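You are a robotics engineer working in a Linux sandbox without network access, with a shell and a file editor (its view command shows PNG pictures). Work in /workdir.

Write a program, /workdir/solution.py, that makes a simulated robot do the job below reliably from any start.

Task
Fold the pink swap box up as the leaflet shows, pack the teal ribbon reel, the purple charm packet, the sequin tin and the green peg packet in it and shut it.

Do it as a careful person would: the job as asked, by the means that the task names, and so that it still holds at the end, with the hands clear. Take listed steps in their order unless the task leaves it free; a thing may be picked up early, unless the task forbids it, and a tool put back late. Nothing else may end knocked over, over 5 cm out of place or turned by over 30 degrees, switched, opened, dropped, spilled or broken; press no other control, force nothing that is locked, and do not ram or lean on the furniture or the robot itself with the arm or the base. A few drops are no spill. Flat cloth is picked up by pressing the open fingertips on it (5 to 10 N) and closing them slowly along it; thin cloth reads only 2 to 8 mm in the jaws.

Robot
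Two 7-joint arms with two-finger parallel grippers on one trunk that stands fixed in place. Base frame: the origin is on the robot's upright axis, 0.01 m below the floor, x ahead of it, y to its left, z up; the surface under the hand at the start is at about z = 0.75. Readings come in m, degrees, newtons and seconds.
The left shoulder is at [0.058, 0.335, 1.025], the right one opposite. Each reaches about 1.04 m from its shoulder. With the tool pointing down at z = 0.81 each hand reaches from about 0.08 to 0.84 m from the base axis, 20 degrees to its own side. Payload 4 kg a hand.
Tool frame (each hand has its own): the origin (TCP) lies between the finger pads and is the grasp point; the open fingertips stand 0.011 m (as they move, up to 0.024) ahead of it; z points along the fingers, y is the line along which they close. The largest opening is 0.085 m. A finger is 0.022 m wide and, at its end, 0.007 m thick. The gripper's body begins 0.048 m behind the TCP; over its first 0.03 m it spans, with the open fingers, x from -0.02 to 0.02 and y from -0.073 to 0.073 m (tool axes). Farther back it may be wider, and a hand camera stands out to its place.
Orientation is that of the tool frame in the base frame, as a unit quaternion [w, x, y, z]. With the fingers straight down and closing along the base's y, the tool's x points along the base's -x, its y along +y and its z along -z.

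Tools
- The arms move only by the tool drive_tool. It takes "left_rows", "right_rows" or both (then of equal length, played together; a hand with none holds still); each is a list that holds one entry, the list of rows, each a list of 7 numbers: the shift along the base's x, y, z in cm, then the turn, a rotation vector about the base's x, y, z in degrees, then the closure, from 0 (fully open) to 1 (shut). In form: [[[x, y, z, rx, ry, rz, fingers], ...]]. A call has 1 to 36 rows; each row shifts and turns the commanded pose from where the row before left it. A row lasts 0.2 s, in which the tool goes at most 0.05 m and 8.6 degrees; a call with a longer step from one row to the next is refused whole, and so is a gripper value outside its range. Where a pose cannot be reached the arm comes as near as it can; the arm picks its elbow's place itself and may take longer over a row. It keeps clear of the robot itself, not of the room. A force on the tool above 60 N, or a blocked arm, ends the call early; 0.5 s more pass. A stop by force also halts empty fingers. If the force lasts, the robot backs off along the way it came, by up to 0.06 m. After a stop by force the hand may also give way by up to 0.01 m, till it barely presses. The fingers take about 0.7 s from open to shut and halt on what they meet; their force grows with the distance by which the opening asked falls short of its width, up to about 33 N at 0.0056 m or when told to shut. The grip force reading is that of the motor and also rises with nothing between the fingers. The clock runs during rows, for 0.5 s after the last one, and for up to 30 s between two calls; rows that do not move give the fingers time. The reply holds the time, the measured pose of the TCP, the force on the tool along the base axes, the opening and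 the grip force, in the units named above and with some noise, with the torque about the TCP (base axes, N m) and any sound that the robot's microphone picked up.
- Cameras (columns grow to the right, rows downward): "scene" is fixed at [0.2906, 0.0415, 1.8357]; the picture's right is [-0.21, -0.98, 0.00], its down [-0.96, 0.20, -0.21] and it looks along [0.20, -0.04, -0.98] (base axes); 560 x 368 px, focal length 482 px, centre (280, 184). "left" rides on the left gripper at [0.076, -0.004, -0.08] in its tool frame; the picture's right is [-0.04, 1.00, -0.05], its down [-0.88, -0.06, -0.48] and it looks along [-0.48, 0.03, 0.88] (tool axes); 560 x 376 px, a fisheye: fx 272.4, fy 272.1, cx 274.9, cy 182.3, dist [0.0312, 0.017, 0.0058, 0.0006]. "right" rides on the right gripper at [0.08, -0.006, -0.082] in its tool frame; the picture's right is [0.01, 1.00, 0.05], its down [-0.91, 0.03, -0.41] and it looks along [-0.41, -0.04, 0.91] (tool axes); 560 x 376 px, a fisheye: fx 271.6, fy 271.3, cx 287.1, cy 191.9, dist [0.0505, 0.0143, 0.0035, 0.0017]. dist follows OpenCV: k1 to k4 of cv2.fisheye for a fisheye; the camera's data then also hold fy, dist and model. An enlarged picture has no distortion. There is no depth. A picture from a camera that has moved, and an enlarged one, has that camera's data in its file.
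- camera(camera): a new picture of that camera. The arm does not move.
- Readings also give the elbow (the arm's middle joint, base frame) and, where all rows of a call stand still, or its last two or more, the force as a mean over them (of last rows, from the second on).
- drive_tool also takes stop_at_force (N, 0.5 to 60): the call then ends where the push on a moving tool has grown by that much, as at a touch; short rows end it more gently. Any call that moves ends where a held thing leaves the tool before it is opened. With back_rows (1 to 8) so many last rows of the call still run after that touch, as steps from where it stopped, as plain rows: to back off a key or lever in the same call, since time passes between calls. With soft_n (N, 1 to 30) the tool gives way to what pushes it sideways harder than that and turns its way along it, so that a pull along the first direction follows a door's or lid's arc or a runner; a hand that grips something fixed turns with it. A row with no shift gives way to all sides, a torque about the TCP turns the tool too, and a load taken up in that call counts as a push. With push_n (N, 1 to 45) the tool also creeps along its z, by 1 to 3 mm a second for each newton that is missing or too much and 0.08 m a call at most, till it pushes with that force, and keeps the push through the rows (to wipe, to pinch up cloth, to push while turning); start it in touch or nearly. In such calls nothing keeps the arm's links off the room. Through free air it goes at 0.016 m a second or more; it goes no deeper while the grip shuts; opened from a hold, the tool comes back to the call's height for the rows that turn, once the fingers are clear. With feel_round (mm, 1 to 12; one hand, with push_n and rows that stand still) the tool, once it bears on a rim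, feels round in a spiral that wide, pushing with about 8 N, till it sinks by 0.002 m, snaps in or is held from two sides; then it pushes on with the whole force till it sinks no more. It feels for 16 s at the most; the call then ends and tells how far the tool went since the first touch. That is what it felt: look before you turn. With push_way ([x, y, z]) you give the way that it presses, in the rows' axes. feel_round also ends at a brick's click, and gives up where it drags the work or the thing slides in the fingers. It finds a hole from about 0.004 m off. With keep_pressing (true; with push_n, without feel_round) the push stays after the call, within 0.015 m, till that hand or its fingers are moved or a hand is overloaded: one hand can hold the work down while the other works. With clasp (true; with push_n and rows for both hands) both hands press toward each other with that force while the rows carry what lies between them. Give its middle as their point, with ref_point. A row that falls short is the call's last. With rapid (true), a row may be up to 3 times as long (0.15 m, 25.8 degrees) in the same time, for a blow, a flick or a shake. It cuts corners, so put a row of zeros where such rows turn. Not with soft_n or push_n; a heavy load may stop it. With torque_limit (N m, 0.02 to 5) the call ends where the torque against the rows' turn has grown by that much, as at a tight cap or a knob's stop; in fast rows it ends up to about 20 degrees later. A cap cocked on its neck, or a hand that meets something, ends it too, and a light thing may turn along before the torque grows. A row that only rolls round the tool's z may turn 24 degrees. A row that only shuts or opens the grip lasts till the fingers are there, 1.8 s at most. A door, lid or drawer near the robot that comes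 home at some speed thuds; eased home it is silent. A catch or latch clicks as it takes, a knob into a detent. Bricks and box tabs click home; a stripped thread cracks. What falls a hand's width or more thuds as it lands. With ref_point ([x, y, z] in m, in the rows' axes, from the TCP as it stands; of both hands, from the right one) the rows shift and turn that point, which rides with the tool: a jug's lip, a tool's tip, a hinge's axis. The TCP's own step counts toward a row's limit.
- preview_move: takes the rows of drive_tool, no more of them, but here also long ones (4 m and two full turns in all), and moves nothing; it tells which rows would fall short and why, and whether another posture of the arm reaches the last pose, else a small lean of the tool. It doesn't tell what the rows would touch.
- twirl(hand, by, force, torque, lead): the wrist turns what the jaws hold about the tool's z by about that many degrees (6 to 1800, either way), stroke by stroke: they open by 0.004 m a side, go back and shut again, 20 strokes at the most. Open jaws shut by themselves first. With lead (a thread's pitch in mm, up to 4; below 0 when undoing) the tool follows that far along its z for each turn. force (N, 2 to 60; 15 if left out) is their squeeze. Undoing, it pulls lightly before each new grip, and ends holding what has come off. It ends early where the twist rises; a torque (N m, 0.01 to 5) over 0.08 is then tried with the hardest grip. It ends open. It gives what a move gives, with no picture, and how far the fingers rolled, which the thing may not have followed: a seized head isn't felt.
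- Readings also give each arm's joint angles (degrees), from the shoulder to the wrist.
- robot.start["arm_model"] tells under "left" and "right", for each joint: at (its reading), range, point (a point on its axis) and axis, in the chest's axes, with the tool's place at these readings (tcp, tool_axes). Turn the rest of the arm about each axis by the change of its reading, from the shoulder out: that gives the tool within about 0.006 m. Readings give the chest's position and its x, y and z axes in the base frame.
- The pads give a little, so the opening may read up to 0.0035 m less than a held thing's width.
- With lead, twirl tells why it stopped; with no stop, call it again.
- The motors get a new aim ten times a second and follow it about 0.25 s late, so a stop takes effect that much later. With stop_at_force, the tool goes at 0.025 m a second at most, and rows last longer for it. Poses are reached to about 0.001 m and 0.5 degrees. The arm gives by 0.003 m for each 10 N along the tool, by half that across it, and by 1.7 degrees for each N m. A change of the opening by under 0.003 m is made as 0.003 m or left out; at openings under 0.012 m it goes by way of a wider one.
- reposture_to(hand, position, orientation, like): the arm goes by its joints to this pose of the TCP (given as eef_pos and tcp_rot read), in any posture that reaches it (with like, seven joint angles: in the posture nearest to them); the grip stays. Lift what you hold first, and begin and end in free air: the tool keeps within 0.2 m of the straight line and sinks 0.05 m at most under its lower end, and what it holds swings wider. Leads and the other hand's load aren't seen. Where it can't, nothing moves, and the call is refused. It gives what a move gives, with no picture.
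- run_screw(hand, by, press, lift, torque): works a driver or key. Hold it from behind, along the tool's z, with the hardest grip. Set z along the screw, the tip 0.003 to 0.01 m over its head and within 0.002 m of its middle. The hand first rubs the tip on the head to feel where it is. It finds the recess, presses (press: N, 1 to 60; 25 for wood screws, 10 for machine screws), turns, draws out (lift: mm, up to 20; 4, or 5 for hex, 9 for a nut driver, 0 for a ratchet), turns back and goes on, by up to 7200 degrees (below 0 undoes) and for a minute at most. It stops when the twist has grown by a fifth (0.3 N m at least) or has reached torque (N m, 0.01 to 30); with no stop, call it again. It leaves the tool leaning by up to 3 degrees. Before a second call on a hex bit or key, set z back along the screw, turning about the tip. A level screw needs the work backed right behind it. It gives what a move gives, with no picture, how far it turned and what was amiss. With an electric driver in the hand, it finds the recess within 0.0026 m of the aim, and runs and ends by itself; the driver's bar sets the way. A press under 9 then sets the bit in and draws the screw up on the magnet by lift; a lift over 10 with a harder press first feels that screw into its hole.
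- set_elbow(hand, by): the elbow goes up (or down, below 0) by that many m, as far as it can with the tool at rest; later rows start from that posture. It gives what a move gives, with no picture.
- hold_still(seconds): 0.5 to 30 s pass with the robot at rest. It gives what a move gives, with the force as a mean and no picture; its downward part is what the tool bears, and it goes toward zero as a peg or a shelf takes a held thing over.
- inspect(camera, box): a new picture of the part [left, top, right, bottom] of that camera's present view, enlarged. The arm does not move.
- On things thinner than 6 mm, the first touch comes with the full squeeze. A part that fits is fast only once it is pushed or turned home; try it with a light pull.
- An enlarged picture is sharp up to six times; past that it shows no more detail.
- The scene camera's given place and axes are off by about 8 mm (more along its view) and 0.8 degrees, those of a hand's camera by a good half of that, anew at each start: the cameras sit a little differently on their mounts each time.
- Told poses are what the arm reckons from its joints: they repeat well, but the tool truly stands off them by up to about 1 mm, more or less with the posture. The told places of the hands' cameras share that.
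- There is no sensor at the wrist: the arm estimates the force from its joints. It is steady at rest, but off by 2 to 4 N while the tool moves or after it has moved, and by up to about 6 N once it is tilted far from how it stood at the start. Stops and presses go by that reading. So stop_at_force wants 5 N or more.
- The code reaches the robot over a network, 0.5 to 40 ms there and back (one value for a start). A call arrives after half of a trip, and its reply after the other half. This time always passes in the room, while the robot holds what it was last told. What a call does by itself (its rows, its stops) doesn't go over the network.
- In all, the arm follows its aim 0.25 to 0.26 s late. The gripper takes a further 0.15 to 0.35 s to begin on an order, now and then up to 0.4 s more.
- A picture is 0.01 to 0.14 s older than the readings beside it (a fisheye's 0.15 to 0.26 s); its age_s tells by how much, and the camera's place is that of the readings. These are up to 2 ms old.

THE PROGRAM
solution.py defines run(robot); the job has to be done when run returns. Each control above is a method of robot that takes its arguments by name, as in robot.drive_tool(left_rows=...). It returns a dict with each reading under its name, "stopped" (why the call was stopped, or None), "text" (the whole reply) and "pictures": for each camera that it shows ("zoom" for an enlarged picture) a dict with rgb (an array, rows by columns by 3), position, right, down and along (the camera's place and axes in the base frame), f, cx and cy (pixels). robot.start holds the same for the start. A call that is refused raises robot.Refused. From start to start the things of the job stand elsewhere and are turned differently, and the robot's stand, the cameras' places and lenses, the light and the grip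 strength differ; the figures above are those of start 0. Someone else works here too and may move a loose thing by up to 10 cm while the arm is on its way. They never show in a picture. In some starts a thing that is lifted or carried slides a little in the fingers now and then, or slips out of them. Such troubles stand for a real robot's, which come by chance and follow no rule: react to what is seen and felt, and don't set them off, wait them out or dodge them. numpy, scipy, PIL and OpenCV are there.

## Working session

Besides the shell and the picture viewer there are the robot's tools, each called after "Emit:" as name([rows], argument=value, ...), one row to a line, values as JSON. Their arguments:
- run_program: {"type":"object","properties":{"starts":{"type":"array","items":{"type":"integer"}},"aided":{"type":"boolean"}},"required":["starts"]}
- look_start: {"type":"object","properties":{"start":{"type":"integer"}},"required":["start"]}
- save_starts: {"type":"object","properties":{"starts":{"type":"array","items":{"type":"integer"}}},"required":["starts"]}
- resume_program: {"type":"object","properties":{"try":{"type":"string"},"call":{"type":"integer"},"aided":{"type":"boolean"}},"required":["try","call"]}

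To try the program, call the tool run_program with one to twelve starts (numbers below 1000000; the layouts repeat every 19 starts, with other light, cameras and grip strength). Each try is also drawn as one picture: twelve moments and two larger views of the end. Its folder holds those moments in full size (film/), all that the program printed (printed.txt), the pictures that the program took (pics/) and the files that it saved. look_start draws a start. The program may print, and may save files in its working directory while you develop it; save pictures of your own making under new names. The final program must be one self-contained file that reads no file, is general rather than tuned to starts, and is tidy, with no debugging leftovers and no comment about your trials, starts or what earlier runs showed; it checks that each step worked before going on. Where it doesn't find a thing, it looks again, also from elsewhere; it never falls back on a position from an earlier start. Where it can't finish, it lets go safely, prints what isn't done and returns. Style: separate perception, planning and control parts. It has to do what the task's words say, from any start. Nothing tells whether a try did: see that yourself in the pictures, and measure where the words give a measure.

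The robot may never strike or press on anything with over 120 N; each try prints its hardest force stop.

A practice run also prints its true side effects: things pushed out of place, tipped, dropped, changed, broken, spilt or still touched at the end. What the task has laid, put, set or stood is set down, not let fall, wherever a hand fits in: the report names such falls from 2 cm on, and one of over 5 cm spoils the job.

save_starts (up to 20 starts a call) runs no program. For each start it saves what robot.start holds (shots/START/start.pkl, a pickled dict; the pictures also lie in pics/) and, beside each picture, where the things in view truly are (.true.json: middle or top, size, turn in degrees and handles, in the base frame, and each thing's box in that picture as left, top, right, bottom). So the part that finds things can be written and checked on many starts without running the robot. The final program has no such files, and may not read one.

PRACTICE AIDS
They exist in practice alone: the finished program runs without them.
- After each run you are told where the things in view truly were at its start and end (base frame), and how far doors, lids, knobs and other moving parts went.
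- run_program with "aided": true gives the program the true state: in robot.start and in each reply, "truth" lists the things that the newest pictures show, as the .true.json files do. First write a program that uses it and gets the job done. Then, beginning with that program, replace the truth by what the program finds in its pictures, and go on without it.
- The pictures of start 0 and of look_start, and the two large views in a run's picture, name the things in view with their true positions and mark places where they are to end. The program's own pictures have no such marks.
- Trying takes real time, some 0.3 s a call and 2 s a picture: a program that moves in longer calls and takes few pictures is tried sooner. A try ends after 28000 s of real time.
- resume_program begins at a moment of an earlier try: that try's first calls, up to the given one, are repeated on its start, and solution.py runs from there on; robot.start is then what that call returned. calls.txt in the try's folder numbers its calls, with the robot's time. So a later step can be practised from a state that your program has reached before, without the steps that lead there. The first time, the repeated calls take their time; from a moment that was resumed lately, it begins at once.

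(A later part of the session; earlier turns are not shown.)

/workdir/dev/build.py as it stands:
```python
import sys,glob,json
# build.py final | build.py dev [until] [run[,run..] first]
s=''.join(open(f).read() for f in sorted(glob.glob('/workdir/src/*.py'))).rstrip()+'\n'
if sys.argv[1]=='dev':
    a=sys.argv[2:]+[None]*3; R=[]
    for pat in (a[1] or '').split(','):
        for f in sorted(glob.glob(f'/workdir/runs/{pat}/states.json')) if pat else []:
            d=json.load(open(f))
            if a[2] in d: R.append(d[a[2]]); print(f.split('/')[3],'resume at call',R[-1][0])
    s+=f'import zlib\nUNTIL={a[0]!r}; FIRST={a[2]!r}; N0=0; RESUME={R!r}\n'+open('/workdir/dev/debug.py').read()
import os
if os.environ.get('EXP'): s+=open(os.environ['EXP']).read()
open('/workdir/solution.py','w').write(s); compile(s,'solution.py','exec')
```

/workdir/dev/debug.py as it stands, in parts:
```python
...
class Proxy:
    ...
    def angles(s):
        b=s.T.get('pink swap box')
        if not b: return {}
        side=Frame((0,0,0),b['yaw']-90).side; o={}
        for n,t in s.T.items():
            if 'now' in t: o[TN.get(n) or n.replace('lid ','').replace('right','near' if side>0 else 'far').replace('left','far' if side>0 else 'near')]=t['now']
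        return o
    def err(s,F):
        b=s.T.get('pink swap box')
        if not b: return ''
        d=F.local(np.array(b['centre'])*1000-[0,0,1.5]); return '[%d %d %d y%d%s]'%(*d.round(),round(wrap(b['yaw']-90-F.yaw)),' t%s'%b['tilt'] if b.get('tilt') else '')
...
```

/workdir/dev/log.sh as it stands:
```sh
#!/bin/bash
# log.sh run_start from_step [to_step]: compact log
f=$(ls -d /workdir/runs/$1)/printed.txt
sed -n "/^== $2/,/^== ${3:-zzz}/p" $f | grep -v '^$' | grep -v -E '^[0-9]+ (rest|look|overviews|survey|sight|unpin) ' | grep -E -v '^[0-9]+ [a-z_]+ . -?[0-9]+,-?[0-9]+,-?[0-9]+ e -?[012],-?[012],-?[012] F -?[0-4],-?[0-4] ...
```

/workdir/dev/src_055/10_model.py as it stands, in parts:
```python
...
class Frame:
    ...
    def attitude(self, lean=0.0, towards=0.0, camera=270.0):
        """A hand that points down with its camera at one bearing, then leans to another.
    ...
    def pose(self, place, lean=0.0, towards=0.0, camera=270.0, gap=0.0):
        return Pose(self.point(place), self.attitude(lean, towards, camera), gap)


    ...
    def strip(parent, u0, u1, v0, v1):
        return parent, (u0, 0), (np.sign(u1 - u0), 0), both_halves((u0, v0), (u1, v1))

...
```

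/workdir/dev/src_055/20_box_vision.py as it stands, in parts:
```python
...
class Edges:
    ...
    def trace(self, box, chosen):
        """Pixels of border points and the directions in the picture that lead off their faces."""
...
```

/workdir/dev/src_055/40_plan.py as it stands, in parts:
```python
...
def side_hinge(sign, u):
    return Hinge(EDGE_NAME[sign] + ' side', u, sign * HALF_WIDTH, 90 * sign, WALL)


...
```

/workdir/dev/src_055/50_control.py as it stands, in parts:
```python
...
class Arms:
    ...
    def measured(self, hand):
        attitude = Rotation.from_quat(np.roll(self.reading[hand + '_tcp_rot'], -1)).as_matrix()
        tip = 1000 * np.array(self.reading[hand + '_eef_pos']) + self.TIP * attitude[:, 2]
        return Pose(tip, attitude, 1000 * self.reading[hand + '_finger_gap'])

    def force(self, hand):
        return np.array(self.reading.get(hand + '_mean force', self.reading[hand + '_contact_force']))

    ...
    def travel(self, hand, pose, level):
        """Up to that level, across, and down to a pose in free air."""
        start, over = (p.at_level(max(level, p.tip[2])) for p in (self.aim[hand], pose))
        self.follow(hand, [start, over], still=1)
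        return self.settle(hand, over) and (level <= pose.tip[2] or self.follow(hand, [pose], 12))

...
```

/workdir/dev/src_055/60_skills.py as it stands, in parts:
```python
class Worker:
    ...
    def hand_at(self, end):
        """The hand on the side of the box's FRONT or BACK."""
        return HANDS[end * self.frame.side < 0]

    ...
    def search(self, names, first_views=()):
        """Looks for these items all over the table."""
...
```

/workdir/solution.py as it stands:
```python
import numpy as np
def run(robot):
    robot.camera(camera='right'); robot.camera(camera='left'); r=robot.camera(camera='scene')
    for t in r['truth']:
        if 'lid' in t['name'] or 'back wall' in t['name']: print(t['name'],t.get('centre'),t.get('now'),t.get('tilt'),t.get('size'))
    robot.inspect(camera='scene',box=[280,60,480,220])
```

Emit:
resume_program(try="055_start3", call=212, aided=true)

```text
start 3: the program ran to its end; ended at 485 s after 4 calls; force stops 0; side effects: swap box is still touched; swap box flap is still touched; picture: runs/057_start3/film.png
truly, at the start (base frame, m): pink swap box middle [0.651, -0.078, 0.732], turned 163.0 degrees; teal ribbon reel middle [0.571, 0.129, 0.74], turned -70.0 degrees; pink swap box inside top [0.65, -0.08, 0.733], turned 163.0 degrees; purple charm packet middle [0.803, -0.53, 0.739], turned -82.0 degrees; sequin tin middle [0.673, 0.239, 0.739], turned -127.0 degrees; green peg packet middle [0.481, -0.498, 0.739], turned -66.0 degrees; pink swap box lid flap middle [0.558, -0.382, 0.732], turned to 0.0 degrees (shut 90.0, open 0.0); pink swap box right lid wing middle [0.495, -0.26, 0.732], turned to 0.0 degrees (shut 90.0, open 0.0); pink swap box lid middle [0.588, -0.285, 0.732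], turned to 0.0 degrees (shut 90.0, open 0.0); pink swap box left lid wing middle [0.678, -0.316, 0.732], turned to 0.0 degrees (shut 90.0, open 0.0); pink swap box right back ear middle [0.518, -0.153, 0.732], turned to 0.0 degrees (shut 90.0, open 0.0); pink swap box back wall middle [0.618, -0.184, 0.732], turned to -0.0 degrees (shut 90.0, open 0.0); pink swap box right front ear middle [0.583, 0.06, 0.732], turned to -0.0 degrees (shut 90.0, open 0.0); pink swap box left back ear middle [0.719, -0.214, 0.732], turned to 0.0 degrees (shut 90.0, open 0.0); pink swap box right side middle [0.55, -0.047, 0.732], turned to 0.0 degrees (shut 90.0, open 0.0); pink swap box wall top middle [0.691, 0.054, 0.732], turned to -0.0 degrees (shut 90.0, open 0.0)
truly, at the end (base frame, m): pink swap box middle [0.533, 0.047, 0.732], turned -178.0 degrees; pink swap box inside top [0.533, 0.045, 0.733], turned -178.0 degrees; purple charm packet middle [0.803, -0.53, 0.739], turned -82.0 degrees; green peg packet middle [0.481, -0.498, 0.739], turned -66.0 degrees; pink swap box lid flap middle [0.545, -0.27, 0.746], turned to 8.4 degrees (shut 90.0, open 0.0); pink swap box left side middle [0.615, 0.05, 0.756], turned to 90.0 degrees (shut 90.0, open 0.0); pink swap box right side middle [0.452, 0.044, 0.756], turned to 89.9 degrees (shut 90.0, open 0.0); pink swap box left back ear middle [0.591, -0.037, 0.756], turned to 84.8 degrees (shut 90.0, open 0.0); pink swap box inner wall middle [0.53, 0.126, 0.756], turned to 91.2 degrees (shut 90.0, open 0.0); pink swap box right back ear middle [0.482, -0.041, 0.756], turned to 85.7 degrees (shut 90.0, open 0.0); pink swap box front wall middle [0.53, 0.133, 0.756], turned to 89.4 degrees (shut 90.0, open 0.0); pink swap box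 wall top middle [0.53, 0.13, 0.78], turned to 88.0 degrees (shut 90.0, open 0.0); pink swap box back wall middle [0.537, -0.064, 0.732], turned to 0.0 degrees (shut 90.0, open 0.0); pink swap box left front ear middle [0.582, 0.132, 0.756], turned to 89.6 degrees (shut 90.0, open 0.0); pink swap box lid middle [0.541, -0.169, 0.737], turned to 3.7 degrees (shut 90.0, open 0.0); pink swap box left lid wing middle [0.637, -0.169, 0.737], turned to 0.0 degrees (shut 90.0, open 0.0)
truly, parts that move: pink swap box lid flap turns from 90 (shut) to 0 (open) degrees: 0 at the start, 0 to 8.4 on the way, 8.4 at the end; pink swap box right lid wing turns from 90 (shut) to 0 (open) degrees: 0 at the start, 0 to 0 on the way, 0 at the end; pink swap box lid turns from 90 (shut) to 0 (open) degrees: 0 at the start, 0 to 4 on the way, 3.7 at the end; pink swap box left lid wing turns from 90 (shut) to 0 (open) degrees: 0 at the start, 0 to 0 on the way, 0 at the end; pink swap box right back ear turns from 90 (shut) to 0 (open) degrees: 0 at the start, 0 to 85.7 on the way, 85.7 at the end; pink swap box back wall turns from 90 (shut) to 0 (open) degrees: -0 at the start, -0 to -0 on the way, 0 at the end; pink swap box right front ear turns from 90 (shut) to 0 (open) degrees: -0 at the start, -0 to -0 on the way, -0 at the end; pink swap box left back ear turns from 90 (shut) to 0 (open) degrees: 0 at the start, 0 to 84.8 on the way, 84.8 at the end
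pink swap box lid flap [0.545, -0.27, 0.747] 7.8 None None
pink swap box back wall [0.537, -0.064, 0.732] 0.0 None None
pink swap box lid [0.541, -0.169, 0.737] 3.9 None None
pink swap box left lid wing [0.637, -0.169, 0.737] 0.0 None None
```

```bash
cd /workdir; cat src/20_box_vision.py src/30_table_vision.py
```

```text
# ======================================================================================
# Perception
# ======================================================================================

class View:
    """A picture with its camera.  `mount` corrects the camera's turn and place, in its axes."""

    def __init__(self, camera, picture, mount=None):
        self.camera, self.rgb = camera, np.asarray(picture['rgb'], np.float32)
        self.told_place = 1000.0 * np.array(picture['position'])
        self.told_axes = np.array([picture[k] for k in ('right', 'down', 'along')], float).T
        self.focal = np.array([picture['f'], picture.get('fy', picture['f'])])
        self.centre = np.array([picture['cx'], picture['cy']]) - 0.5
        self.fisheye = picture['dist'] if picture.get('model') == 'fisheye' else None
        self.remount(np.zeros(6) if mount is None else mount)
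        self.pinkness = np.log(cv2.GaussianBlur(self.rgb, (0, 0), 0.7) + 12) @ np.float32([1, -2, 1])

    def remount(self, mount):
        self.axes = self.told_axes @ turn(mount[:3])
        self.place = self.told_place + self.told_axes @ mount[3:]

    def project(self, points):
        seen = (points - self.place) @ self.axes
        if self.fisheye is None:
            return self.centre + self.focal * seen[..., :2] / np.maximum(seen[..., 2:], 1.0)
        radius = np.hypot(seen[..., :1], seen[..., 1:2]) + 1e-9
        angle = np.arctan2(radius, seen[..., 2:])
        angle = angle * np.polyval([*self.fisheye[::-1], 1.0], angle ** 2)
        return self.centre + self.focal * seen[..., :2] * angle / radius

    def covers(self, pixels, margin=2):
        size = np.array(self.rgb.shape[1::-1])
        return np.all((pixels >= margin) & (pixels <= size - 1 - margin), axis=-1)


def sample(image, pixels):
    """The image at a two-dimensional array of pixel positions."""
    return cv2.remap(image, pixels.astype(np.float32), None, cv2.INTER_LINEAR,
                     borderMode=cv2.BORDER_REPLICATE)


class Grid:
    """A level grid of points: rows run along the base's x and columns along its y."""

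    def __init__(self, middle, half_x, half_y, step):
        self.step = step
        x, y = (step * np.arange(-(half // step), half // step + 1) for half in (half_x, half_y))
        self.points = np.stack(np.meshgrid(x, y, [0.0], indexing='ij'), -1)[:, :, 0] + middle
        self.shape = self.points.shape[:2]

    def cells(self, points):
        """(column, row) of each point."""
        return ((np.asarray(points)[..., :2] - self.points[0, 0, :2]) / self.step)[..., ::-1]

    def point(self, cell):
        return self.points[0, 0] + self.step * np.array([cell[1], cell[0], 0])

    def fill(self, polygons):
        mask = np.zeros(self.shape, np.uint8)
        for polygon in polygons:
            cv2.fillPoly(mask, [np.round(16 * self.cells(polygon)).astype(np.int32)], 1, shift=4)
        return mask


def match_silhouette(views, box, reach, turns):
    """The box shifted and turned to where its silhouette is pinkest against its surroundings."""
    middle = box.frame.point((0, 0, CARD))
    patch, area = Grid(middle, 380, 380, 5), Grid(middle, 380 + reach, 380 + reach, 5)
    maps = []
    for view in views:
        pixels = view.project(area.points)
        pink, covered = np.clip(sample(view.pinkness, pixels), -0.6, 0.8), view.covers(pixels)
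        maps.append(np.float32((pink - np.median(pink[covered]) - 0.15) * covered))
    best_score, best = -np.inf, box
    for angle in turns:
        outlines, score = Box(box.frame.moved(dyaw=angle), box.angles).outlines(), 0.0
        for view, pink in zip(views, maps):
            eye = view.place
            inside = patch.fill([eye + (p - eye) * (eye[2] - middle[2])
                                 / np.maximum(eye[2] - p[:, 2:], 20) for p in outlines])
            ring = cv2.dilate(inside, np.ones((9, 9), np.uint8)) - inside
            band = inside - 0.75 * cv2.erode(inside, np.ones((9, 9), np.uint8))
            weights = np.float32(band / band.sum() - ring / ring.sum())
            score = score + cv2.matchTemplate(pink, weights, cv2.TM_CCORR)
        if score.max() > best_score:
            shift = np.array(np.unravel_index(score.argmax(), score.shape)) - len(score) // 2
            best_score = score.max()
            best = Box(box.frame.moved(*(area.step * shift), angle), box.angles)
    return best


class Edges:
    """Compares states of the box with one view: pink has to end where a visible face ends."""

    def __init__(self, view, box):
        self.view = view
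        chosen = self.visible(box)
        pixels, normals = self.trace(box, chosen)
        self.pink = self.evidence = np.zeros_like(view.pinkness)
        if len(chosen) >= 20:
            profiles = self.profiles(view.pinkness, pixels, normals, np.array([-7, 7]))
            high, low = np.percentile(profiles[:, 0], 60), np.percentile(profiles[:, 1], 25)
            span = max(high - low, 0.2)
            self.pink = np.float32(np.clip(1 + (view.pinkness - high) / span, 0, 1))
            self.evidence = np.clip(1 + (view.pinkness - high) / min(span / 2, 0.2), -1, 1)
            self.evidence[view.rgb[..., 0] < 70] = 0     # the black fingers may hide anything

    def facing(self, box):
        """Per panel: 1 if the camera sees its inner face, -1 if its outer one."""
        return np.sign(np.einsum('ij,ij->i', self.view.place - box.origins, box.axes[:, :, 2]) - MID)

    def places(self, box, chosen):
        panel = BORDER_PANEL[chosen]
        lift = (CARD - MID) * self.facing(box)[panel] * (BORDER_BEYOND[chosen] < 0)
        flat = BORDER_PLACE[chosen] + lift[:, None] * UP
        return box.origins[panel] + np.einsum('nij,nj->ni', box.axes[panel], flat)

    def visible(self, box, panels=None):
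        """The border points in sight that lie on a cut edge or on the ridge of a fold."""
        facing = self.facing(box)
        wanted = (BORDER_BEYOND < 0) | (facing[BORDER_PANEL] < facing[BORDER_BEYOND])
        if panels is not None:
            wanted &= np.isin(BORDER_PANEL, [NAMES.index(name) for name in panels])
        chosen = np.flatnonzero(wanted)
        places = self.places(box, chosen)
        return chosen[self.view.covers(self.view.project(places), 4)
                      & ~box.hides(places, self.view.place, BORDER_PANEL[chosen])]

    def trace(self, box, chosen):
        """Pixels of border points and the directions in the picture that lead off their faces."""
        view, panel, places = self.view, BORDER_PANEL[chosen], self.places(box, chosen)
        faces = box.axes[panel, :, 2] * self.facing(box)[panel, None]
        along = np.cross(faces, np.einsum('nij,nj->ni', box.axes[panel], BORDER_NORMAL[chosen]))
        pixels = view.project(places)
        normals = (view.project(places + along) - pixels)[:, ::-1] * [-1, 1]
        normals /= np.linalg.norm(normals, axis=1, keepdims=True) + 1e-9
        ridge = (CARD - MID) * view.focal[0] / np.linalg.norm(places - view.place, axis=1)
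        return pixels + normals * (ridge * (BORDER_BEYOND[chosen] >= 0))[:, None], normals

    @staticmethod
    def profiles(image, pixels, normals, offsets):
        if not len(pixels):
            return np.zeros((0, len(offsets)))
        return sample(image, pixels[:, None] + normals[:, None] * offsets[None, :, None])

    def support(self, box, panels=None):
        """Per visible border point, how sharply the pink ends there (up to 1)."""
        profiles = self.profiles(self.pink, *self.trace(box, self.visible(box, panels)),
                                 np.array([-1.5, 1.5]))
        return profiles[:, 0] - profiles[:, 1]

    def cover(self, box):
        """Pink pixels less other pixels within the box's silhouette."""
        pixels = np.int32(16 * np.clip(self.view.project(box.border()), -2000, 2000))
        inside = np.zeros(self.pink.shape, np.uint8)
        for index in range(len(NAMES)):
            cv2.fillPoly(inside, [pixels[BORDER_PANEL == index]], 1, shift=4)
        return self.evidence[inside > 0].sum()

    def find(self, box, reach, panels):
        """Border points near which the pink ends, the pixels where it does, and their normals."""
        chosen = self.visible(box, panels)
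        pixels, normals = self.trace(box, chosen)
        offsets = np.arange(-reach - 1.5, reach + 1.6, 0.5)
        profiles = self.profiles(self.pink, pixels, normals, offsets)
        drops, offsets = profiles[:, :-4] - profiles[:, 4:], offsets[2:-2]
        peaks = 1 + np.argmax((drops * (1 - 0.4 * (offsets / reach) ** 2))[:, 1:-1], axis=1)
        before, top, after = (drops[np.arange(len(peaks)), peaks + k] for k in (-1, 0, 1))
        shifts = offsets[peaks] + np.clip(
            0.25 * (after - before) / np.maximum(2 * top - before - after, 1e-3), -0.5, 0.5)
        found = top > 0.25
        return chosen[found], (pixels + normals * shifts[:, None])[found], normals[found]

    def misses(self, box, found):
        chosen, targets, normals = found
        return np.einsum('ij,ij->i', self.trace(box, chosen)[0] - targets, normals)


def fit_edges(edges, build, spreads, reaches, panels=None):
    """Robust Gauss-Newton fit.  `build` makes a Box of the unknowns, whose priors are `spreads`."""
    spreads = np.array(spreads, float)
    unknowns = np.zeros(len(spreads))
    for reach in reaches:
        box = build(unknowns)
        found = [e.find(box, reach, panels) for e in edges]

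        def misses(values):
            state = build(values)
            return np.concatenate([e.misses(state, f) for e, f in zip(edges, found)])

        miss = misses(unknowns)
        slopes = np.column_stack([(misses(unknowns + 0.01 * unit) - miss) / 0.01
                                  for unit in np.eye(len(spreads))])
        slopes[np.abs(slopes) > 20] = 0          # a panel seen edge-on has changed its face
        step = np.zeros(len(spreads))
        for scale in (1.0, 0.5, 0.25, 0.25):
            weights = 1 / (1 + ((miss + slopes @ step) / (scale * reach + 0.3)) ** 2) ** 2
            step = -np.linalg.solve((slopes.T * weights) @ slopes + np.diag(spreads ** -2),
                                    slopes.T @ (weights * miss) + unknowns / spreads ** 2)
        unknowns = unknowns + step
    return build(unknowns), unknowns


def agreement(edges, box, panels=None):
    """The share of the visible border that the pictures bear out."""
    support = np.concatenate([e.support(box, panels) for e in edges])
    return np.sum(support > 0.3) / max(len(support), 8)


def find_blank(views, table_z):
    """The flat blank, anywhere on the table."""
    box = match_silhouette(views, Box(Frame((520, 0, table_z), 0)), 450, range(0, 360, 8))
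    return match_silhouette(views, box, 30, range(-6, 7, 2))


def calibrate(views, box, height_spread):
    """Fits the flat blank and the cameras' mounts together: (box, mounts, least agreement)."""
    cameras = sorted({view.camera for view in views})
    edges = [Edges(view, box) for view in views]

    def mounts(values):
        return dict(zip(cameras, values[4:].reshape(-1, 6)))

    def build(values):
        for view in views:
            view.remount(mounts(values)[view.camera])
        return Box(box.frame.moved(*values[:4]))

    spreads = [30, 30, 10, height_spread] + [0.25, 0.25, 0.25, 2, 2, 5] * len(cameras)
    fitted, values = fit_edges(edges, build, spreads, (14, 10, 6, 4, 2, 2))
    return fitted, mounts(values), min(agreement([e], fitted) for e in edges)


def track_box(views, box, ranges):
    """The box's present state and its agreement with the views.

    `ranges` holds the least and greatest angle of each panel to be measured, parents first.
    """
    known = [name for name in NAMES if not any(name in branch(other) for other in ranges)]

    def refine(edges, state, names, reaches, panels=None):
        def build(values):
            changed = {name: state.angles[name] + v for name, v in zip(names, values[3:])}
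            return Box(state.frame.moved(*values[:3]), {**state.angles, **changed})
        return fit_edges(edges, build, [3, 3, 1] + [3] * len(names), reaches, panels)[0]

    def measure(state):
        edges = [Edges(view, state) for view in views]
        for reaches, panels in (((12, 6, 3), known), ((6, 3, 2), None)):
            state = refine(edges, state, [], reaches, panels)
            for name, (low, high) in ranges.items():
                trials = [state.folded({name: a}) for a in np.arange(low, high + 1, 2.0)]
                scores = [sum(e.support(t, branch(name)).sum() + 0.1 * e.cover(t) for e in edges)
                          for t in trials]
                state = trials[np.argmax(scores)]
        state = refine(edges, state, list(ranges), (3, 2))
        return state, agreement(edges, state)

    result = measure(box)
    rough = match_silhouette(views[:1], result[0], 130, range(-24, 25, 6))
    if np.linalg.norm(rough.frame.origin - result[0].frame.origin) > 8:
        moved = measure(Box(rough.frame, box.angles))
        if moved[1] > 1.15 * result[1]:
            return moved
    return result


Kind = namedtuple('Kind', 'round colour threshold')
KINDS = {                            # colour: weights of log R, G and B; see `tint`
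    'teal ribbon reel': Kind(True, (-1, 0.5, 0.5), 0.48),
    'purple charm packet': Kind(False, (-0.5, -0.5, 1), 0.17),
    'sequin tin': Kind(True, (0.5, 0.5, -1), 0.40),
    'green peg packet': Kind(False, (-1, 1, 0), 0.50),
}
ITEM_HEIGHT, ROUND_WIDTH = 19.0, 49.0
Item = namedtuple('Item', 'name place yaw length width quality')


def card_colour(view, box):
    """Log RGB of the flat blank.  It serves as this camera's colour standard."""
    flat = np.stack(np.meshgrid(np.arange(-280, 130, 10), np.arange(-70, 71, 10), CARD), -1)
    colours = sample(view.rgb, view.project(box.frame.point(flat[:, :, 0])))
    return np.log(np.median(colours, axis=(0, 1)) + 12)


def find_blobs(view, standard, name, grid):
    """Patches of this item's colour on the grid, each as an Item with the quality of its shape."""
    kind = KINDS[name]
    colours = np.log(cv2.GaussianBlur(view.rgb, (0, 0), 0.7) + 12) - standard
    tops, feet = view.project(grid.points + ITEM_HEIGHT * UP), view.project(grid.points)
    tint = np.float32(colours @ kind.colour)
    strength = sample(tint, tops) * view.covers(tops)
    if not kind.round:               # only the footprint is coloured at both heights
        strength = np.minimum(strength, sample(tint, feet))
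    blueness = sample(np.float32(colours @ (0, -1, 1)), tops)
    around = cv2.blur(strength, (int(100 / grid.step),) * 2)
    contrast = cv2.blur(strength, (int(24 / grid.step),) * 2) - around
    peaks = (contrast == ndimage.maximum_filter(contrast, int(50 / grid.step))) & (contrast > 0.1)
    for cell in map(tuple, np.argwhere(peaks & (contrast + around > kind.threshold))):
        labels = ndimage.label(ndimage.binary_fill_holes(
            strength > around[cell] + 0.5 * contrast[cell]))[0]
        if not labels[cell]:
            continue
        patch = labels == labels[cell]
        hull = cv2.convexHull(np.float32(grid.points[patch][:, :2]))
        middle, size, yaw = cv2.minAreaRect(hull)
        length, width = np.sort(size)[::-1] + grid.step
        fullness = cv2.contourArea(hull) / max(size[0] * size[1], 1)
        usual = (34, 34, 0.8) if kind.round else (58, 36, 0.96)
        misfit = np.sum(((np.array([length, width, fullness]) - usual) / (9, 7, 0.15)) ** 2)
        if kind.colour[0] == -1:     # teal is the bluer one of the two greenish things
            misfit += max(0, (np.median(blueness[patch]) + 0.14) / (-0.07 if kind.round else 0.07)) ** 2
        yield Item(name, np.array([*middle, grid.points[0, 0, 2]]),
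                   yaw + 90 * (size[1] > size[0]), length, width, np.exp(-misfit / 2))


def find_item(views, standards, name, grid):
    """The best sighting of the item on the grid, or None.  Views that agree back each other."""
    blobs = [blob for view in views for blob in find_blobs(view, standards[view.camera], name, grid)]

    def backing(blob):
        return blob.quality + sum(other.quality for other in blobs
                                  if np.linalg.norm(other.place - blob.place) < 25)
    return max((blob for blob in blobs if blob.quality > 0.05), key=backing, default=None)


class Table:
    """Where the table top is bare, and the line of its edge on the robot's side."""

    def __init__(self, views, box):
        self.grid = grid = Grid((560, 0, box.frame.origin[2]), 400, 760, 4)
        blank = grid.fill(box.outlines()) > 0
        distance = grid.step * ndimage.distance_transform_edt(~blank)
        seeds = (distance > 12) & (distance < 30)
        self.bare = np.any([self.bare_in(view, seeds) for view in views], axis=0)
        self.normal, self.offset = self.near_edge(self.bare | (distance < 12), distance < 12)

    def bare_in(self, view, seeds):
        """Smooth areas that reach the seeds, and have the colour that prevails there."""
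        colours = np.log(cv2.GaussianBlur(view.rgb, (0, 0), 1.3) + 12)
        slopes = np.linalg.norm(np.hypot(*np.gradient(colours, axis=(0, 1))), axis=-1)
        pixels = view.project(self.grid.points)
        colours, slopes, covered = sample(colours, pixels), sample(slopes, pixels), view.covers(pixels)
        seeds = seeds & covered
        colours -= np.median(colours[seeds], axis=0)
        brightness = colours.mean(axis=-1)
        hue = np.linalg.norm(colours - brightness[..., None], axis=-1)
        smooth = slopes < 0.012 + 2.5 * np.percentile(slopes[seeds], 40)
        labels = ndimage.label(ndimage.binary_opening(
            smooth & covered & (hue < 0.13) & (abs(brightness) < 0.5), iterations=3))[0]
        counts = np.bincount(labels[seeds & (hue < 0.05) & (abs(brightness) < 0.2)])
        return (labels > 0) & np.isin(labels, np.flatnonzero(counts > 0.08 * counts.sum()))

    def near_edge(self, top, ignored):
        """The line across which the top sets in most sharply."""
        best = (-np.inf, None, None)
        for angle in np.arange(-25, 25.1, 0.5):
            normal = np.array([*cos_sin(angle), 0])
            bins = np.clip(self.grid.points[~ignored] @ normal / 4, 0, None).astype(int)
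            counts = np.bincount(bins, top[~ignored], 160)[:160]
            rise = counts[3:] - 2 * counts[:-3]
            best = max(best, (rise.max(), normal, 4.0 * rise.argmax()), key=lambda b: b[0])
        return best[1:]

    def depth(self, points):
        """How far points lie beyond the near edge."""
        return np.asarray(points) @ self.normal - self.offset
```

```bash
cd /workdir && for s in 1 15; do echo start $s; grep -E '^==|LOOK' runs/055_start$s/printed.txt | cut -c1-130; done
```

```text
start 1
== survey 0 t 0.0
== make_room 21 t 53.6
== raise_near_side 36 t 77.5
43 LOOK fit 0.73 [-1 1 0 y0] moved 0 
50 LOOK fit 0.74 [0 0 0 y0] moved 9 NS -3/0
57 LOOK fit 0.74 [0 0 0 y0] moved 10 NS -1/2
65 LOOK fit 0.75 [-1 -1 0 y0] moved 17 NS 1/3
72 LOOK fit 0.72 [0 0 0 y0] moved 10 NS 12/14
79 LOOK fit 0.70 [-1 -1 0 y0] moved 2 NS 81/80 NFE -2/-1 NBE -40/-1
86 LOOK fit 0.72 [-1 0 0 y0] moved 2 NS 83/82 NFE -1/-1 NBE 0/-1
== slide_to_work_place 90 t 216.8
92 LOOK fit 0.74 [0 -1 0 y0] moved 11 
100 LOOK fit 0.74 [1 -1 0 y0] moved 3 
== raise_far_side 102 t 242.2
109 LOOK fit 0.58 [0 1 0 y0] moved 2 
116 LOOK fit 0.53 [-1 -1 0 y0] moved 7 FS 19/20
123 LOOK fit 0.60 [-1 0 0 y0] moved 1 FS 92/93 FFE -37/-35 FBE -34/-35
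== fold_ears 123 t 297.8
133 LOOK fit 0.61 [-2 2 0 y0] moved 2 NS 78/78 FS 87/87 NFE 83/82 FFE 85/84
146 LOOK fit 0.74 [0 1 0 y0] moved 5 
156 LOOK fit 0.67 [1 -2 0 y0] moved 3 NS 81/78 FS 86/86 NBE 84/83 FBE 87/88
== raise_front_wall 162 t 385.2
169 LOOK fit 0.55 [-1 1 0 y0] moved 5 
182 LOOK fit 0.49 [-1 1 0 y0] moved 5 inner 23/23
189 LOOK fit 0.58 [-1 -1 0 y0] moved 2 front 42/38 inner 20/25
== fold_wall_top 189 t 444.5
== lock_inner_wall 193 t 457.0
207 LOOK fit 0.54 [0 2 0 y0] moved 10 NS 88/89 FS 90/89 front 88/89
== raise_back_wall 213 t 503.4
220 LOOK fit 0.63 [1 0 0 y0] moved 9 
227 LOOK fit 0.56 [0 1 0 y0] moved 9 flap 58/15
== fold_flap_and_wings 235 t 559.7
246 LOOK fit 0.46 [0 1 4 y0 t3] moved 8 flap 21/25
252 LOOK fit 0.44 [-1 2 5 y0 t3] moved 1 flap 59/59
259 LOOK fit 0.49 [0 1 5 y0 t3] moved 2 NW 1/0
266 LOOK fit 0.44 [-1 1 5 y0 t3] moved 4 NW 16/4
273 LOOK fit 0.44 [0 2 5 y1 t3] moved 3 NW 97/97
280 LOOK fit 0.41 [-1 1 6 y0 t4] moved 8 FW 5/0
287 LOOK fit 0.42 [-1 1 6 y0 t4] moved 4 FW 7/7
295 LOOK fit 0.42 [-1 3 6 y0 t4] moved 0 FW 20/20
302 LOOK fit 0.41 [0 3 6 y0 t4] moved 2 FW 95/94
== pack 308 t 736.2
310 LOOK fit 0.46 [1 0 0 y-1] moved 1 
318 LOOK fit 0.40 [4 1 0 y0] moved 2 
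322 LOOK fit 0.39 [1 2 0 y0] moved 3 
344 LOOK fit 0.39 [2 2 0 y0] moved 1 
365 LOOK fit 0.39 [2 1 0 y0] moved 1 
387 LOOK fit 0.39 [1 1 0 y0] moved 1 
409 LOOK fit 0.39 [1 1 0 y0] moved 1 
== stand_lid_up 429 t 951.6
436 LOOK fit 0.45 [4 0 0 y0] moved 2 
438 LOOK fit 0.59 [1 -1 0 y0] moved 3 back 4/4 lid 1/-1 flap 59/59
454 LOOK fit 0.57 [1 1 0 y0] moved 1 back 41/41 lid 1/-0
== shut_lid 454 t 1010.5
465 LOOK fit 0.46 [0 2 0 y0] moved 4 lid 75/74 flap 48/44
480 LOOK fit 0.73 [4 2 0 y0] moved 0 lid 87/93 flap 58/86
start 15
== survey 0 t 0.0
== make_room 21 t 56.1
== raise_near_side 53 t 106.6
60 LOOK fit 0.74 [1 0 0 y0] moved 1 
67 LOOK fit 0.75 [0 -1 0 y0] moved 10 NS -2/0
74 LOOK fit 0.76 [3 0 0 y0] moved 12 NS 1/3
81 LOOK fit 0.76 [2 0 0 y0] moved 7 NS 14/17
89 LOOK fit 0.77 [3 1 0 y0] moved 0 NS 94/93 NFE -35/-37 NBE -40/-37
== slide_to_work_place 93 t 202.4
95 LOOK fit 0.79 [-1 -1 0 y0] moved 10 
103 LOOK fit 0.65 [1 -1 0 y-1] moved 2 
== raise_far_side 105 t 226.0
112 LOOK fit 0.51 [0 0 0 y0] moved 2 
119 LOOK fit 0.48 [0 0 0 y0] moved 7 FS 22/19
126 LOOK fit 0.52 [0 0 0 y0] moved 1 FS 89/89 FFE -22/-21 FBE -21/-21
== fold_ears 126 t 281.4
136 LOOK fit 0.59 [0 0 0 y0] moved 6 NS 87/86 FS 84/84 NFE 89/88 FFE 78/78
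149 LOOK fit 0.63 [2 0 0 y0] moved 4 
159 LOOK fit 0.61 [0 0 0 y0] moved 1 NS 87/87 FS 83/84 NBE 86/86 FBE 85/85
== raise_front_wall 165 t 369.1
172 LOOK fit 0.48 [1 1 0 y0] moved 2 
185 LOOK fit 0.37 [-1 1 0 y0] moved 5 inner 23/22
193 LOOK fit 0.40 [0 1 0 y0] moved 0 front 42/38 inner 22/25
== fold_wall_top 193 t 427.9
== lock_inner_wall 199 t 445.3
212 LOOK fit 0.45 [1 1 0 y1] moved 9 NS 91/92 FS 92/90 front 91/89
== raise_back_wall 218 t 490.6
225 LOOK fit 0.58 [1 2 0 y0] moved 7 
232 LOOK fit 0.58 [3 2 0 y1] moved 2 flap 19/18
== fold_flap_and_wings 240 t 545.9
251 LOOK fit 0.44 [0 1 5 y0 t3] moved 4 flap 22/26
257 LOOK fit 0.45 [2 3 5 y1 t3] moved 2 flap 59/59
264 LOOK fit 0.47 [4 0 6 y0 t4] moved 2 NW 24/14
271 LOOK fit 0.46 [1 2 6 y0 t4] moved 4 NW 98/98
278 LOOK fit 0.45 [4 2 6 y1 t4] moved 7 FW 21/13
285 LOOK fit 0.44 [5 2 6 y1 t4] moved 1 FW 97/96
== pack 291 t 669.1
293 LOOK fit 0.42 [-1 2 0 y2] moved 6 
297 LOOK fit 0.46 [0 1 0 y1] moved 1 
319 LOOK fit 0.45 [0 2 0 y0] moved 0 
342 LOOK fit 0.44 [0 1 0 y0] moved 1 
365 LOOK fit 0.43 [1 1 0 y0] moved 0 
388 LOOK fit 0.45 [-1 2 0 y0] moved 1 
== stand_lid_up 408 t 860.8
415 LOOK fit 0.50 [-1 2 0 y0] moved 0 
417 LOOK fit 0.62 [3 2 0 y1] moved 4 back 4/4 lid -0/-1 flap 60/59
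433 LOOK fit 0.50 [1 1 0 y1] moved 3 back 38/40 lid 2/-0
== shut_lid 433 t 917.8
444 LOOK fit 0.54 [3 0 0 y0] moved 1 lid 76/75 flap 46/45
459 LOOK fit 0.85 [2 1 0 y0] moved 1 lid 88/92 flap 60/86
```

```bash
cd /workdir && for s in 1 15; do dev/log.sh 055_start$s raise_near slide_to | cut -c1-130; done; dev/log.sh 055_start1 fold_flap pack | cut -c1-130
```

```text
== raise_near_side 36 t 77.5
40 pin l 15,0,5 e 0,0,17 F 5,7,32  [-1 1 0 y0] 
41 pin l 15,0,5 e -3,-4,17 F -1,2,30  [-1 1 0 y0] 
43 LOOK fit 0.73 [-1 1 0 y0] moved 0 
46 trace r 0,138,1 e 0,17,5 F 0,24,16  [0 -3 0 y1] 
50 LOOK fit 0.74 [0 0 0 y0] moved 9 NS -3/0
53 trace r 0,137,1 e 0,18,5 F -1,27,18  [0 -5 0 y0] 
54 trace r 0,105,24 e 0,-1,0 F 0,0,-1  [1 -10 0 y1] NS=2
57 LOOK fit 0.74 [0 0 0 y0] moved 10 NS -1/2
60 trace r 0,142,1 e 0,27,5 F 3,31,20  [0 0 0 y0] 
65 LOOK fit 0.75 [-1 -1 0 y0] moved 17 NS 1/3
68 trace r 1,142,1 e 1,27,5 F 2,28,19  [-1 0 0 y0] 
69 trace r 0,125,18 e 0,21,-4 F -3,27,3  [0 -14 0 y1] NS=22
70 trace r 2,149,30 e 2,1,-1 F 1,-1,-2  [0 -10 0 y1] NS=14
72 LOOK fit 0.72 [0 0 0 y0] moved 10 NS 12/14
75 trace r -24,69,29 e 1,11,14 F -4,25,31  [0 0 0 y0] NS=135
76 fold_up   [1 -1 0 y1] NBE=-2 NFE=-2
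77 trace r -25,117,30 e 0,1,0 F 2,-2,-1  [1 -1 0 y1] NS=80
79 LOOK fit 0.70 [-1 -1 0 y0] moved 2 NS 81/80 NFE -2/-1 NBE -40/-1
82 trace r -25,68,28 e 0,12,20 F -4,26,39  [-1 -1 0 y0] NS=136
83 fold_up   [1 -2 0 y2] NBE=-6 NFE=-6
84 trace r -24,117,31 e 1,1,1 F 1,-1,-2  [1 -2 0 y2] NBE=-1 NFE=-1 NS=82
86 LOOK fit 0.72 [-1 0 0 y0] moved 2 NS 83/82 NFE -1/-1 NBE 0/-1
== slide_to_work_place 90 t 216.8
== raise_near_side 53 t 106.6
57 pin l 15,0,5 e 0,0,17 F 7,5,35  [0 0 0 y0] 
58 pin l 15,0,6 e -4,-2,18 F 0,2,33  [0 0 0 y0] 
60 LOOK fit 0.74 [1 0 0 y0] moved 1 
63 trace r 1,137,1 e 1,16,5 F -5,27,17  [3 -3 0 y0] 
67 LOOK fit 0.75 [0 -1 0 y0] moved 10 NS -2/0
70 trace r 1,140,1 e 1,21,5 F -2,27,18  [0 -1 0 y0] 
71 trace r 1,105,24 e 1,0,0 F -2,0,0  [1 -11 0 y1] NS=3
74 LOOK fit 0.76 [3 0 0 y0] moved 12 NS 1/3
77 trace r 1,141,1 e 1,25,5 F -5,28,16  [3 0 0 y0] 
78 trace r 1,130,17 e 1,26,-4 F -5,28,5  [3 -7 0 y1] NS=22
79 trace r 1,149,31 e 1,1,0 F -2,0,-1  [3 -7 0 y1] NS=17
81 LOOK fit 0.76 [2 0 0 y0] moved 7 NS 14/17
85 trace r -25,64,23 e 0,6,8 F -4,19,14  [3 1 0 y0] NS=145 NBE=-20 NFE=-20
86 fold_up   [3 1 0 y0] NS=157 NBE=-68 NFE=-68
87 trace r -25,115,30 e 0,-1,0 F -2,-1,0  [3 1 0 y0] NS=93 NBE=-37 NFE=-37
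89 LOOK fit 0.77 [3 1 0 y0] moved 0 NS 94/93 NFE -35/-37 NBE -40/-37
== slide_to_work_place 93 t 202.4
== fold_flap_and_wings 235 t 559.7
241 pin l -191,0,5 e -1,0,17 F 4,8,27  [-8 1 4 y0 t3] lid=2
242 pin l -191,0,5 e -3,-4,17 F -1,2,24  [-8 1 4 y0 t3] 
243 fold_flap r -314,0,18 e -1,0,2 F 0,2,-1 g30.0/0  [-8 1 4 y0 t3] lid=0 flap=33
244 fold_flap r -337,0,45 e 1,0,-1 F 2,2,0 g30.0/0  [-8 1 4 y0 t3] flap=25
246 LOOK fit 0.46 [0 1 4 y0 t3] moved 8 flap 21/25
249 fold_flap r -296,-1,28 e 0,-1,0 F -1,-1,1  [1 1 5 y0 t3] flap=114
250 trace r -349,0,24 e 1,0,-1 F 2,-1,-1  [1 1 4 y0 t3] flap=59
252 LOOK fit 0.44 [-1 2 5 y0 t3] moved 1 flap 59/59
255 trace r -213,124,1 e -1,16,5 F 3,25,21  [-1 0 5 y1 t3] 
259 LOOK fit 0.49 [0 1 5 y0 t3] moved 2 NW 1/0
262 trace r -214,125,1 e -2,20,5 F 0,30,24  [2 2 5 y2 t3] 
263 trace r -216,113,12 e -4,16,-4 F -4,21,-1  [4 2 5 y5 t3] NW=14
264 trace r -212,135,26 e 0,0,-1 F 1,-2,-1  [4 2 5 y5 t3] NW=4
266 LOOK fit 0.44 [-1 1 5 y0 t3] moved 4 NW 16/4
269 trace r -235,61,12 e 0,0,2 F 3,1,4  [1 4 5 y2 t3] NW=162
270 fold_up   [1 4 5 y2 t3] 
271 trace r -236,106,23 e -1,0,0 F 1,-1,0  [1 5 5 y2 t3] NW=97
273 LOOK fit 0.44 [0 2 5 y1 t3] moved 3 NW 97/97
276 trace r -214,-117,1 e -2,-9,5 F -1,-13,0  [-1 9 6 y0 t4] 
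280 LOOK fit 0.41 [-1 1 6 y0 t4] moved 8 FW 5/0
283 trace r -215,-119,1 e -3,-15,5 F -2,-20,-1  [-1 5 6 y-1 t4] 
284 trace r -212,-96,15 e 0,0,-1 F 0,0,-1  [-2 6 6 y-1 t4] FW=7
287 LOOK fit 0.42 [-1 1 6 y0 t4] moved 4 FW 7/7
290 trace r -215,-121,4 e -3,-20,8 F -1,-25,1  [0 2 6 y-1 t4] FW=10
291 trace r -215,-112,24 e -3,-17,11 F -2,-19,8  [-1 3 6 y-1 t4] FW=44
292 trace r -212,-136,26 e 0,-1,-1 F 1,0,-1  [-1 3 6 y-1 t4] FW=20
295 LOOK fit 0.42 [-1 3 6 y0 t4] moved 0 FW 20/20
298 trace r -236,-63,14 e -1,-1,4 F 2,-2,4  [-1 3 6 y0 t4] FW=156
299 fold_up   [-2 2 6 y0 t4] FW=158
300 trace r -236,-105,24 e -1,0,1 F 1,0,-1  [-2 2 6 y0 t4] FW=94
302 LOOK fit 0.41 [0 3 6 y0 t4] moved 2 FW 95/94
== pack 308 t 736.2
```

```bash
cd /workdir && cat > dev/lifts.py <<'E'
import sys,glob,re
# compact list of lift attempts
for f in sorted(glob.glob(f'/workdir/runs/{sys.argv[1]}/printed.txt')):
    L=[l.strip() for l in open(f) if l.strip()]
    pin=''
    for i,l in enumerate(L):
        if re.match(r'\d+ pin ',l): pin=re.search(r'F (\S+)',l).group(1).split(',')[2]
        m=re.match(r'\d+ LOOK .* moved (\d+) (NS|FS|NW|FW|inner|flap) (\S+)$',l)
        if m:
            tr=[x for x in L[i-8:i] if re.match(r'\d+ trace',x)][-3:]
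            if len(tr)<3 or any('fold_up' in x for x in L[i-6:i]): continue
            g=lambda x:re.search(r'trace . (\S+) e (\S+) F (\S+)',x)
            a,b=g(tr[0]),g(tr[1])
            ang=re.search(m.group(2)+r'=(\S+)',tr[1])
            print(f.split('/')[3][9:],m.group(2),'pin',pin,'| z',a.group(1).split(',')[2],'F',a.group(3),'| z',b.group(1).split(',')[2],'F',b.group(3),ang and ang.group(1),'| mv',m.group(1),m.group(3))
E
python3 dev/lifts.py '055_*' | sort -k2,2 -s
```

```text
1 FS pin 33 | z 1 F 2,-17,2 | z 36 F 2,-14,8 47 | mv 7 19/20
10 FS pin 34 | z 1 F 0,-19,1 | z 36 F 2,-16,7 47 | mv 5 21/20
15 FS pin 26 | z 2 F 1,-19,2 | z 37 F 3,-15,7 46 | mv 7 22/19
17 FS pin 30 | z 2 F 1,-16,2 | z 35 F 2,-16,4 44 | mv 8 20/18
2 FS pin 33 | z 1 F 2,-19,1 | z 36 F 2,-15,8 46 | mv 7 19/19
3 FS pin 29 | z 2 F 0,-16,0 | z 36 F -1,-14,5 46 | mv 6 21/19
1 FW pin 24 | z 1 F -1,-13,0 | z 19 F 2,-1,-1 None | mv 8 5/0
1 FW pin 24 | z 1 F -2,-20,-1 | z 15 F 0,0,-1 7 | mv 4 7/7
1 FW pin 24 | z 4 F -1,-25,1 | z 24 F -2,-19,8 44 | mv 0 20/20
10 FW pin 27 | z 1 F -1,-16,2 | z 24 F -3,-15,4 36 | mv 6 16/14
15 FW pin 21 | z 1 F -4,-15,2 | z 24 F -5,-16,2 35 | mv 7 21/13
17 FW pin 25 | z 1 F -3,-13,3 | z 24 F -4,-13,3 35 | mv 8 16/13
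2 FW pin 24 | z 1 F -3,-12,3 | z 24 F -4,-14,1 36 | mv 9 16/13
3 FW pin 21 | z 1 F -2,-14,2 | z 25 F -4,-14,3 36 | mv 9 16/14
1 NS pin 30 | z 1 F 0,24,16 | z 26 F 0,-1,-1 None | mv 9 -3/0
1 NS pin 30 | z 1 F -1,27,18 | z 24 F 0,0,-1 2 | mv 10 -1/2
1 NS pin 30 | z 1 F 3,31,20 | z 21 F -1,1,-1 None | mv 17 1/3
1 NS pin 30 | z 1 F 2,28,19 | z 18 F -3,27,3 22 | mv 10 12/14
10 NS pin 36 | z 1 F -3,27,18 | z 27 F 1,1,1 2 | mv 7 -1/2
10 NS pin 36 | z 1 F 0,31,18 | z 24 F -2,29,10 31 | mv 6 15/18
15 NS pin 33 | z 1 F -5,27,17 | z 27 F -1,-2,0 None | mv 10 -2/0
15 NS pin 33 | z 1 F -2,27,18 | z 24 F -2,0,0 3 | mv 12 1/3
15 NS pin 33 | z 1 F -5,28,16 | z 17 F -5,28,5 22 | mv 7 14/17
17 NS pin 29 | z 1 F -7,20,11 | z 30 F -7,22,8 38 | mv 4 14/17
2 NS pin 36 | z 1 F -4,18,10 | z 29 F -5,20,5 36 | mv 6 52/17
3 NS pin 20 | z 1 F -3,18,14 | z 27 F -1,0,1 2 | mv 8 0/2
3 NS pin 20 | z 1 F -5,21,15 | z 22 F -4,15,1 28 | mv 12 11/12
1 NW pin 24 | z 1 F 3,25,21 | z 17 F 2,1,-1 None | mv 2 1/0
1 NW pin 24 | z 1 F 0,30,24 | z 12 F -4,21,-1 14 | mv 4 16/4
10 NW pin 27 | z 1 F 2,26,20 | z 15 F -1,19,2 20 | mv 2 16/8
15 NW pin 21 | z -3 F -2,21,12 | z 15 F -4,19,1 26 | mv 2 24/14
17 NW pin 25 | z 1 F -1,28,22 | z 17 F -1,1,1 None | mv 2 1/0
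17 NW pin 25 | z 1 F 1,32,24 | z 11 F -3,22,1 14 | mv 4 17/6
2 NW pin 24 | z -2 F -2,17,10 | z 17 F -3,20,1 28 | mv 3 21/15
3 NW pin 21 | z -2 F 1,18,9 | z 16 F -1,15,0 27 | mv 2 24/13
1 flap pin 27 | z 0 F -22,1,10 | z 21 F -19,1,6 31 | mv 9 58/15
10 flap pin 34 | z 1 F -28,2,13 | z 23 F -26,3,13 35 | mv 4 17/18
15 flap pin 27 | z 1 F -23,2,8 | z 24 F -24,0,11 35 | mv 2 19/18
17 flap pin 32 | z 1 F -24,2,12 | z 23 F -24,2,9 33 | mv 5 26/17
2 flap pin 29 | z 1 F -26,4,13 | z 22 F -23,1,7 33 | mv 4 16/16
3 flap pin 23 | z 1 F -19,1,9 | z 20 F -22,0,0 7 | mv 6 20/1
1 inner pin 28 | z 1 F 23,2,14 | z 30 F 4,1,2 52 | mv 5 23/23
10 inner pin 29 | z 1 F 27,3,15 | z 35 F 23,2,18 48 | mv 4 22/21
15 inner pin 23 | z 1 F 22,2,12 | z 35 F 13,-1,7 42 | mv 5 23/22
17 inner pin 26 | z 1 F 26,3,12 | z 35 F 25,5,16 41 | mv 5 22/20
2 inner pin 31 | z 1 F 25,2,16 | z 34 F 24,2,17 39 | mv 4 17/15
3 inner pin 24 | z 1 F 17,0,9 | z 32 F 18,0,8 26 | mv 5 12/10
```

```bash
cd /workdir && cat > dev/x2.py <<'E'

def exp(self):
    arms, hand = self.arms, self.hand_at(BACK); hinge=side_hinge(NEAR,0)
    self.pin(FRONT, 15)
    def show(tag):
        F=self.frame; m=arms.measured(hand); z=m.attitude[:,2]@F.axes; b=PX.T['pink swap box']
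        print('X',tag,'tip',self.tip(hand)[1:].round(1),'F',(arms.force(hand)@F.axes).round(0),'tilt %.1f %.1f'%tuple(np.degrees(z[:2])),'NS',PX.angles().get('near side'),PX.err(F),'pin',self.tip(self.hand_at(FRONT)).round(1),(arms.force(self.hand_at(FRONT))@F.axes).round(0))
    press=19
    self.travel(hand, hinge.pose(self.frame, 8, 0, 8))
    self.trace(hand, hinge.pose, [(8, 0, -3.5), (0, 0, -3.5)], 3, still=1); show('touch')
    self.trace(hand, hinge.pose, [(-press, 0, -5.5)], 3, still=1); show('press')
    for a in range(0,63,5):
        self.trace(hand, hinge.pose, [(-press, a)], 4); show(a)
STEPS=[('x',Job.raise_near_side)]
exp.__name__='raise_near_side'; STEPS=[('x',exp)]
E
EXP=dev/x2.py python3 dev/build.py dev x '055_start1,055_start15,055_start3' raise_near_side
```

```text
055_start1 resume at call 36
055_start15 resume at call 53
055_start3 resume at call 51
```

Emit:
resume_program(try="055_start1", call=36, aided=true)

```text
start 1: the program ran to its end; ended at 108 s after 24 calls; force stops 0; side effects: swap box is still touched; picture: runs/058_start1/film.png
truly, at the start (base frame, m): pink swap box middle [0.507, -0.028, 0.746], turned -176.0 degrees; teal ribbon reel middle [0.609, 0.172, 0.754], turned -108.0 degrees; pink swap box inside top [0.507, -0.03, 0.747], turned -176.0 degrees; purple charm packet middle [0.825, 0.2, 0.753], turned 134.0 degrees; sequin tin middle [0.328, -0.415, 0.754], turned 6.0 degrees; green peg packet middle [0.43, -0.486, 0.754], turned 22.0 degrees; pink swap box right lid wing middle [0.428, -0.254, 0.746], turned to 0.0 degrees (shut 90.0, open 0.0); pink swap box lid middle [0.523, -0.244, 0.746], turned to 0.0 degrees (shut 90.0, open 0.0); pink swap box lid flap middle [0.531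, -0.344, 0.746], turned to 0.0 degrees (shut 90.0, open 0.0); pink swap box right back ear middle [0.41, -0.146, 0.746], turned to 0.0 degrees (shut 90.0, open 0.0); pink swap box back wall middle [0.516, -0.139, 0.746], turned to -0.0 degrees (shut 90.0, open 0.0); pink swap box left lid wing middle [0.619, -0.24, 0.746], turned to 0.0 degrees (shut 90.0, open 0.0); pink swap box wall top middle [0.497, 0.11, 0.746], turned to -0.0 degrees (shut 90.0, open 0.0); pink swap box inner wall middle [0.495, 0.137, 0.746], turned to 0.0 degrees (shut 90.0, open 0.0); pink swap box front wall middle [0.499, 0.082, 0.746], turned to -0.0 degrees (shut 90.0, open 0.0); pink swap box right front ear middle [0.393, 0.076, 0.746], turned to -0.0 degrees (shut 90.0, open 0.0)
truly, at the end (base frame, m): pink swap box middle [0.516, -0.026, 0.746], turned -174.0 degrees; teal ribbon reel middle [0.527, 0.428, 0.754], turned -92.0 degrees; pink swap box inside top [0.517, -0.028, 0.747], turned -174.0 degrees; purple charm packet middle [0.825, 0.2, 0.753], turned 134.0 degrees; sequin tin middle [0.328, -0.415, 0.754], turned 6.0 degrees; green peg packet middle [0.43, -0.486, 0.754], turned 22.0 degrees; pink swap box right side middle [0.411, -0.037, 0.746], turned to 0.0 degrees (shut 90.0, open 0.0); pink swap box front wall middle [0.506, 0.084, 0.746], turned to 0.1 degrees (shut 90.0, open 0.0); pink swap box wall top middle [0.503, 0.111, 0.746], turned to -0.0 degrees (shut 90.0, open 0.0); pink swap box left side middle [0.622, -0.016, 0.746], turned to 0.0 degrees (shut 90.0, open 0.0); pink swap box right back ear middle [0.422, -0.146, 0.746], turned to 0.0 degrees (shut 90.0, open 0.0); pink swap box right front ear middle [0.4, 0.075, 0.746], turned to 0.0 degrees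 (shut 90.0, open 0.0); pink swap box inner wall middle [0.5, 0.138, 0.746], turned to -0.0 degrees (shut 90.0, open 0.0); pink swap box left front ear middle [0.61, 0.096, 0.746], turned to 0.1 degrees (shut 90.0, open 0.0); pink swap box back wall middle [0.527, -0.137, 0.746], turned to 0.0 degrees (shut 90.0, open 0.0); pink swap box left back ear middle [0.632, -0.126, 0.746], turned to 0.1 degrees (shut 90.0, open 0.0)
truly, parts that move: pink swap box right lid wing turns from 90 (shut) to 0 (open) degrees: 0 at the start, 0 to 0 on the way, 0 at the end; pink swap box lid turns from 90 (shut) to 0 (open) degrees: 0 at the start, 0 to 0 on the way, -0 at the end; pink swap box lid flap turns from 90 (shut) to 0 (open) degrees: 0 at the start, 0 to 0 on the way, 0 at the end; pink swap box right back ear turns from 90 (shut) to 0 (open) degrees: 0 at the start, 0 to 0 on the way, 0 at the end; pink swap box back wall turns from 90 (shut) to 0 (open) degrees: -0 at the start, -0 to -0 on the way, 0 at the end; pink swap box left lid wing turns from 90 (shut) to 0 (open) degrees: 0 at the start, 0 to 0 on the way, 0 at the end; pink swap box wall top turns from 90 (shut) to 0 (open) degrees: -0 at the start, -0 to -0 on the way, -0 at the end; pink swap box inner wall turns from 90 (shut) to 0 (open) degrees: 0 at the start, 0 to 0 on the way, -0 at the end
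```

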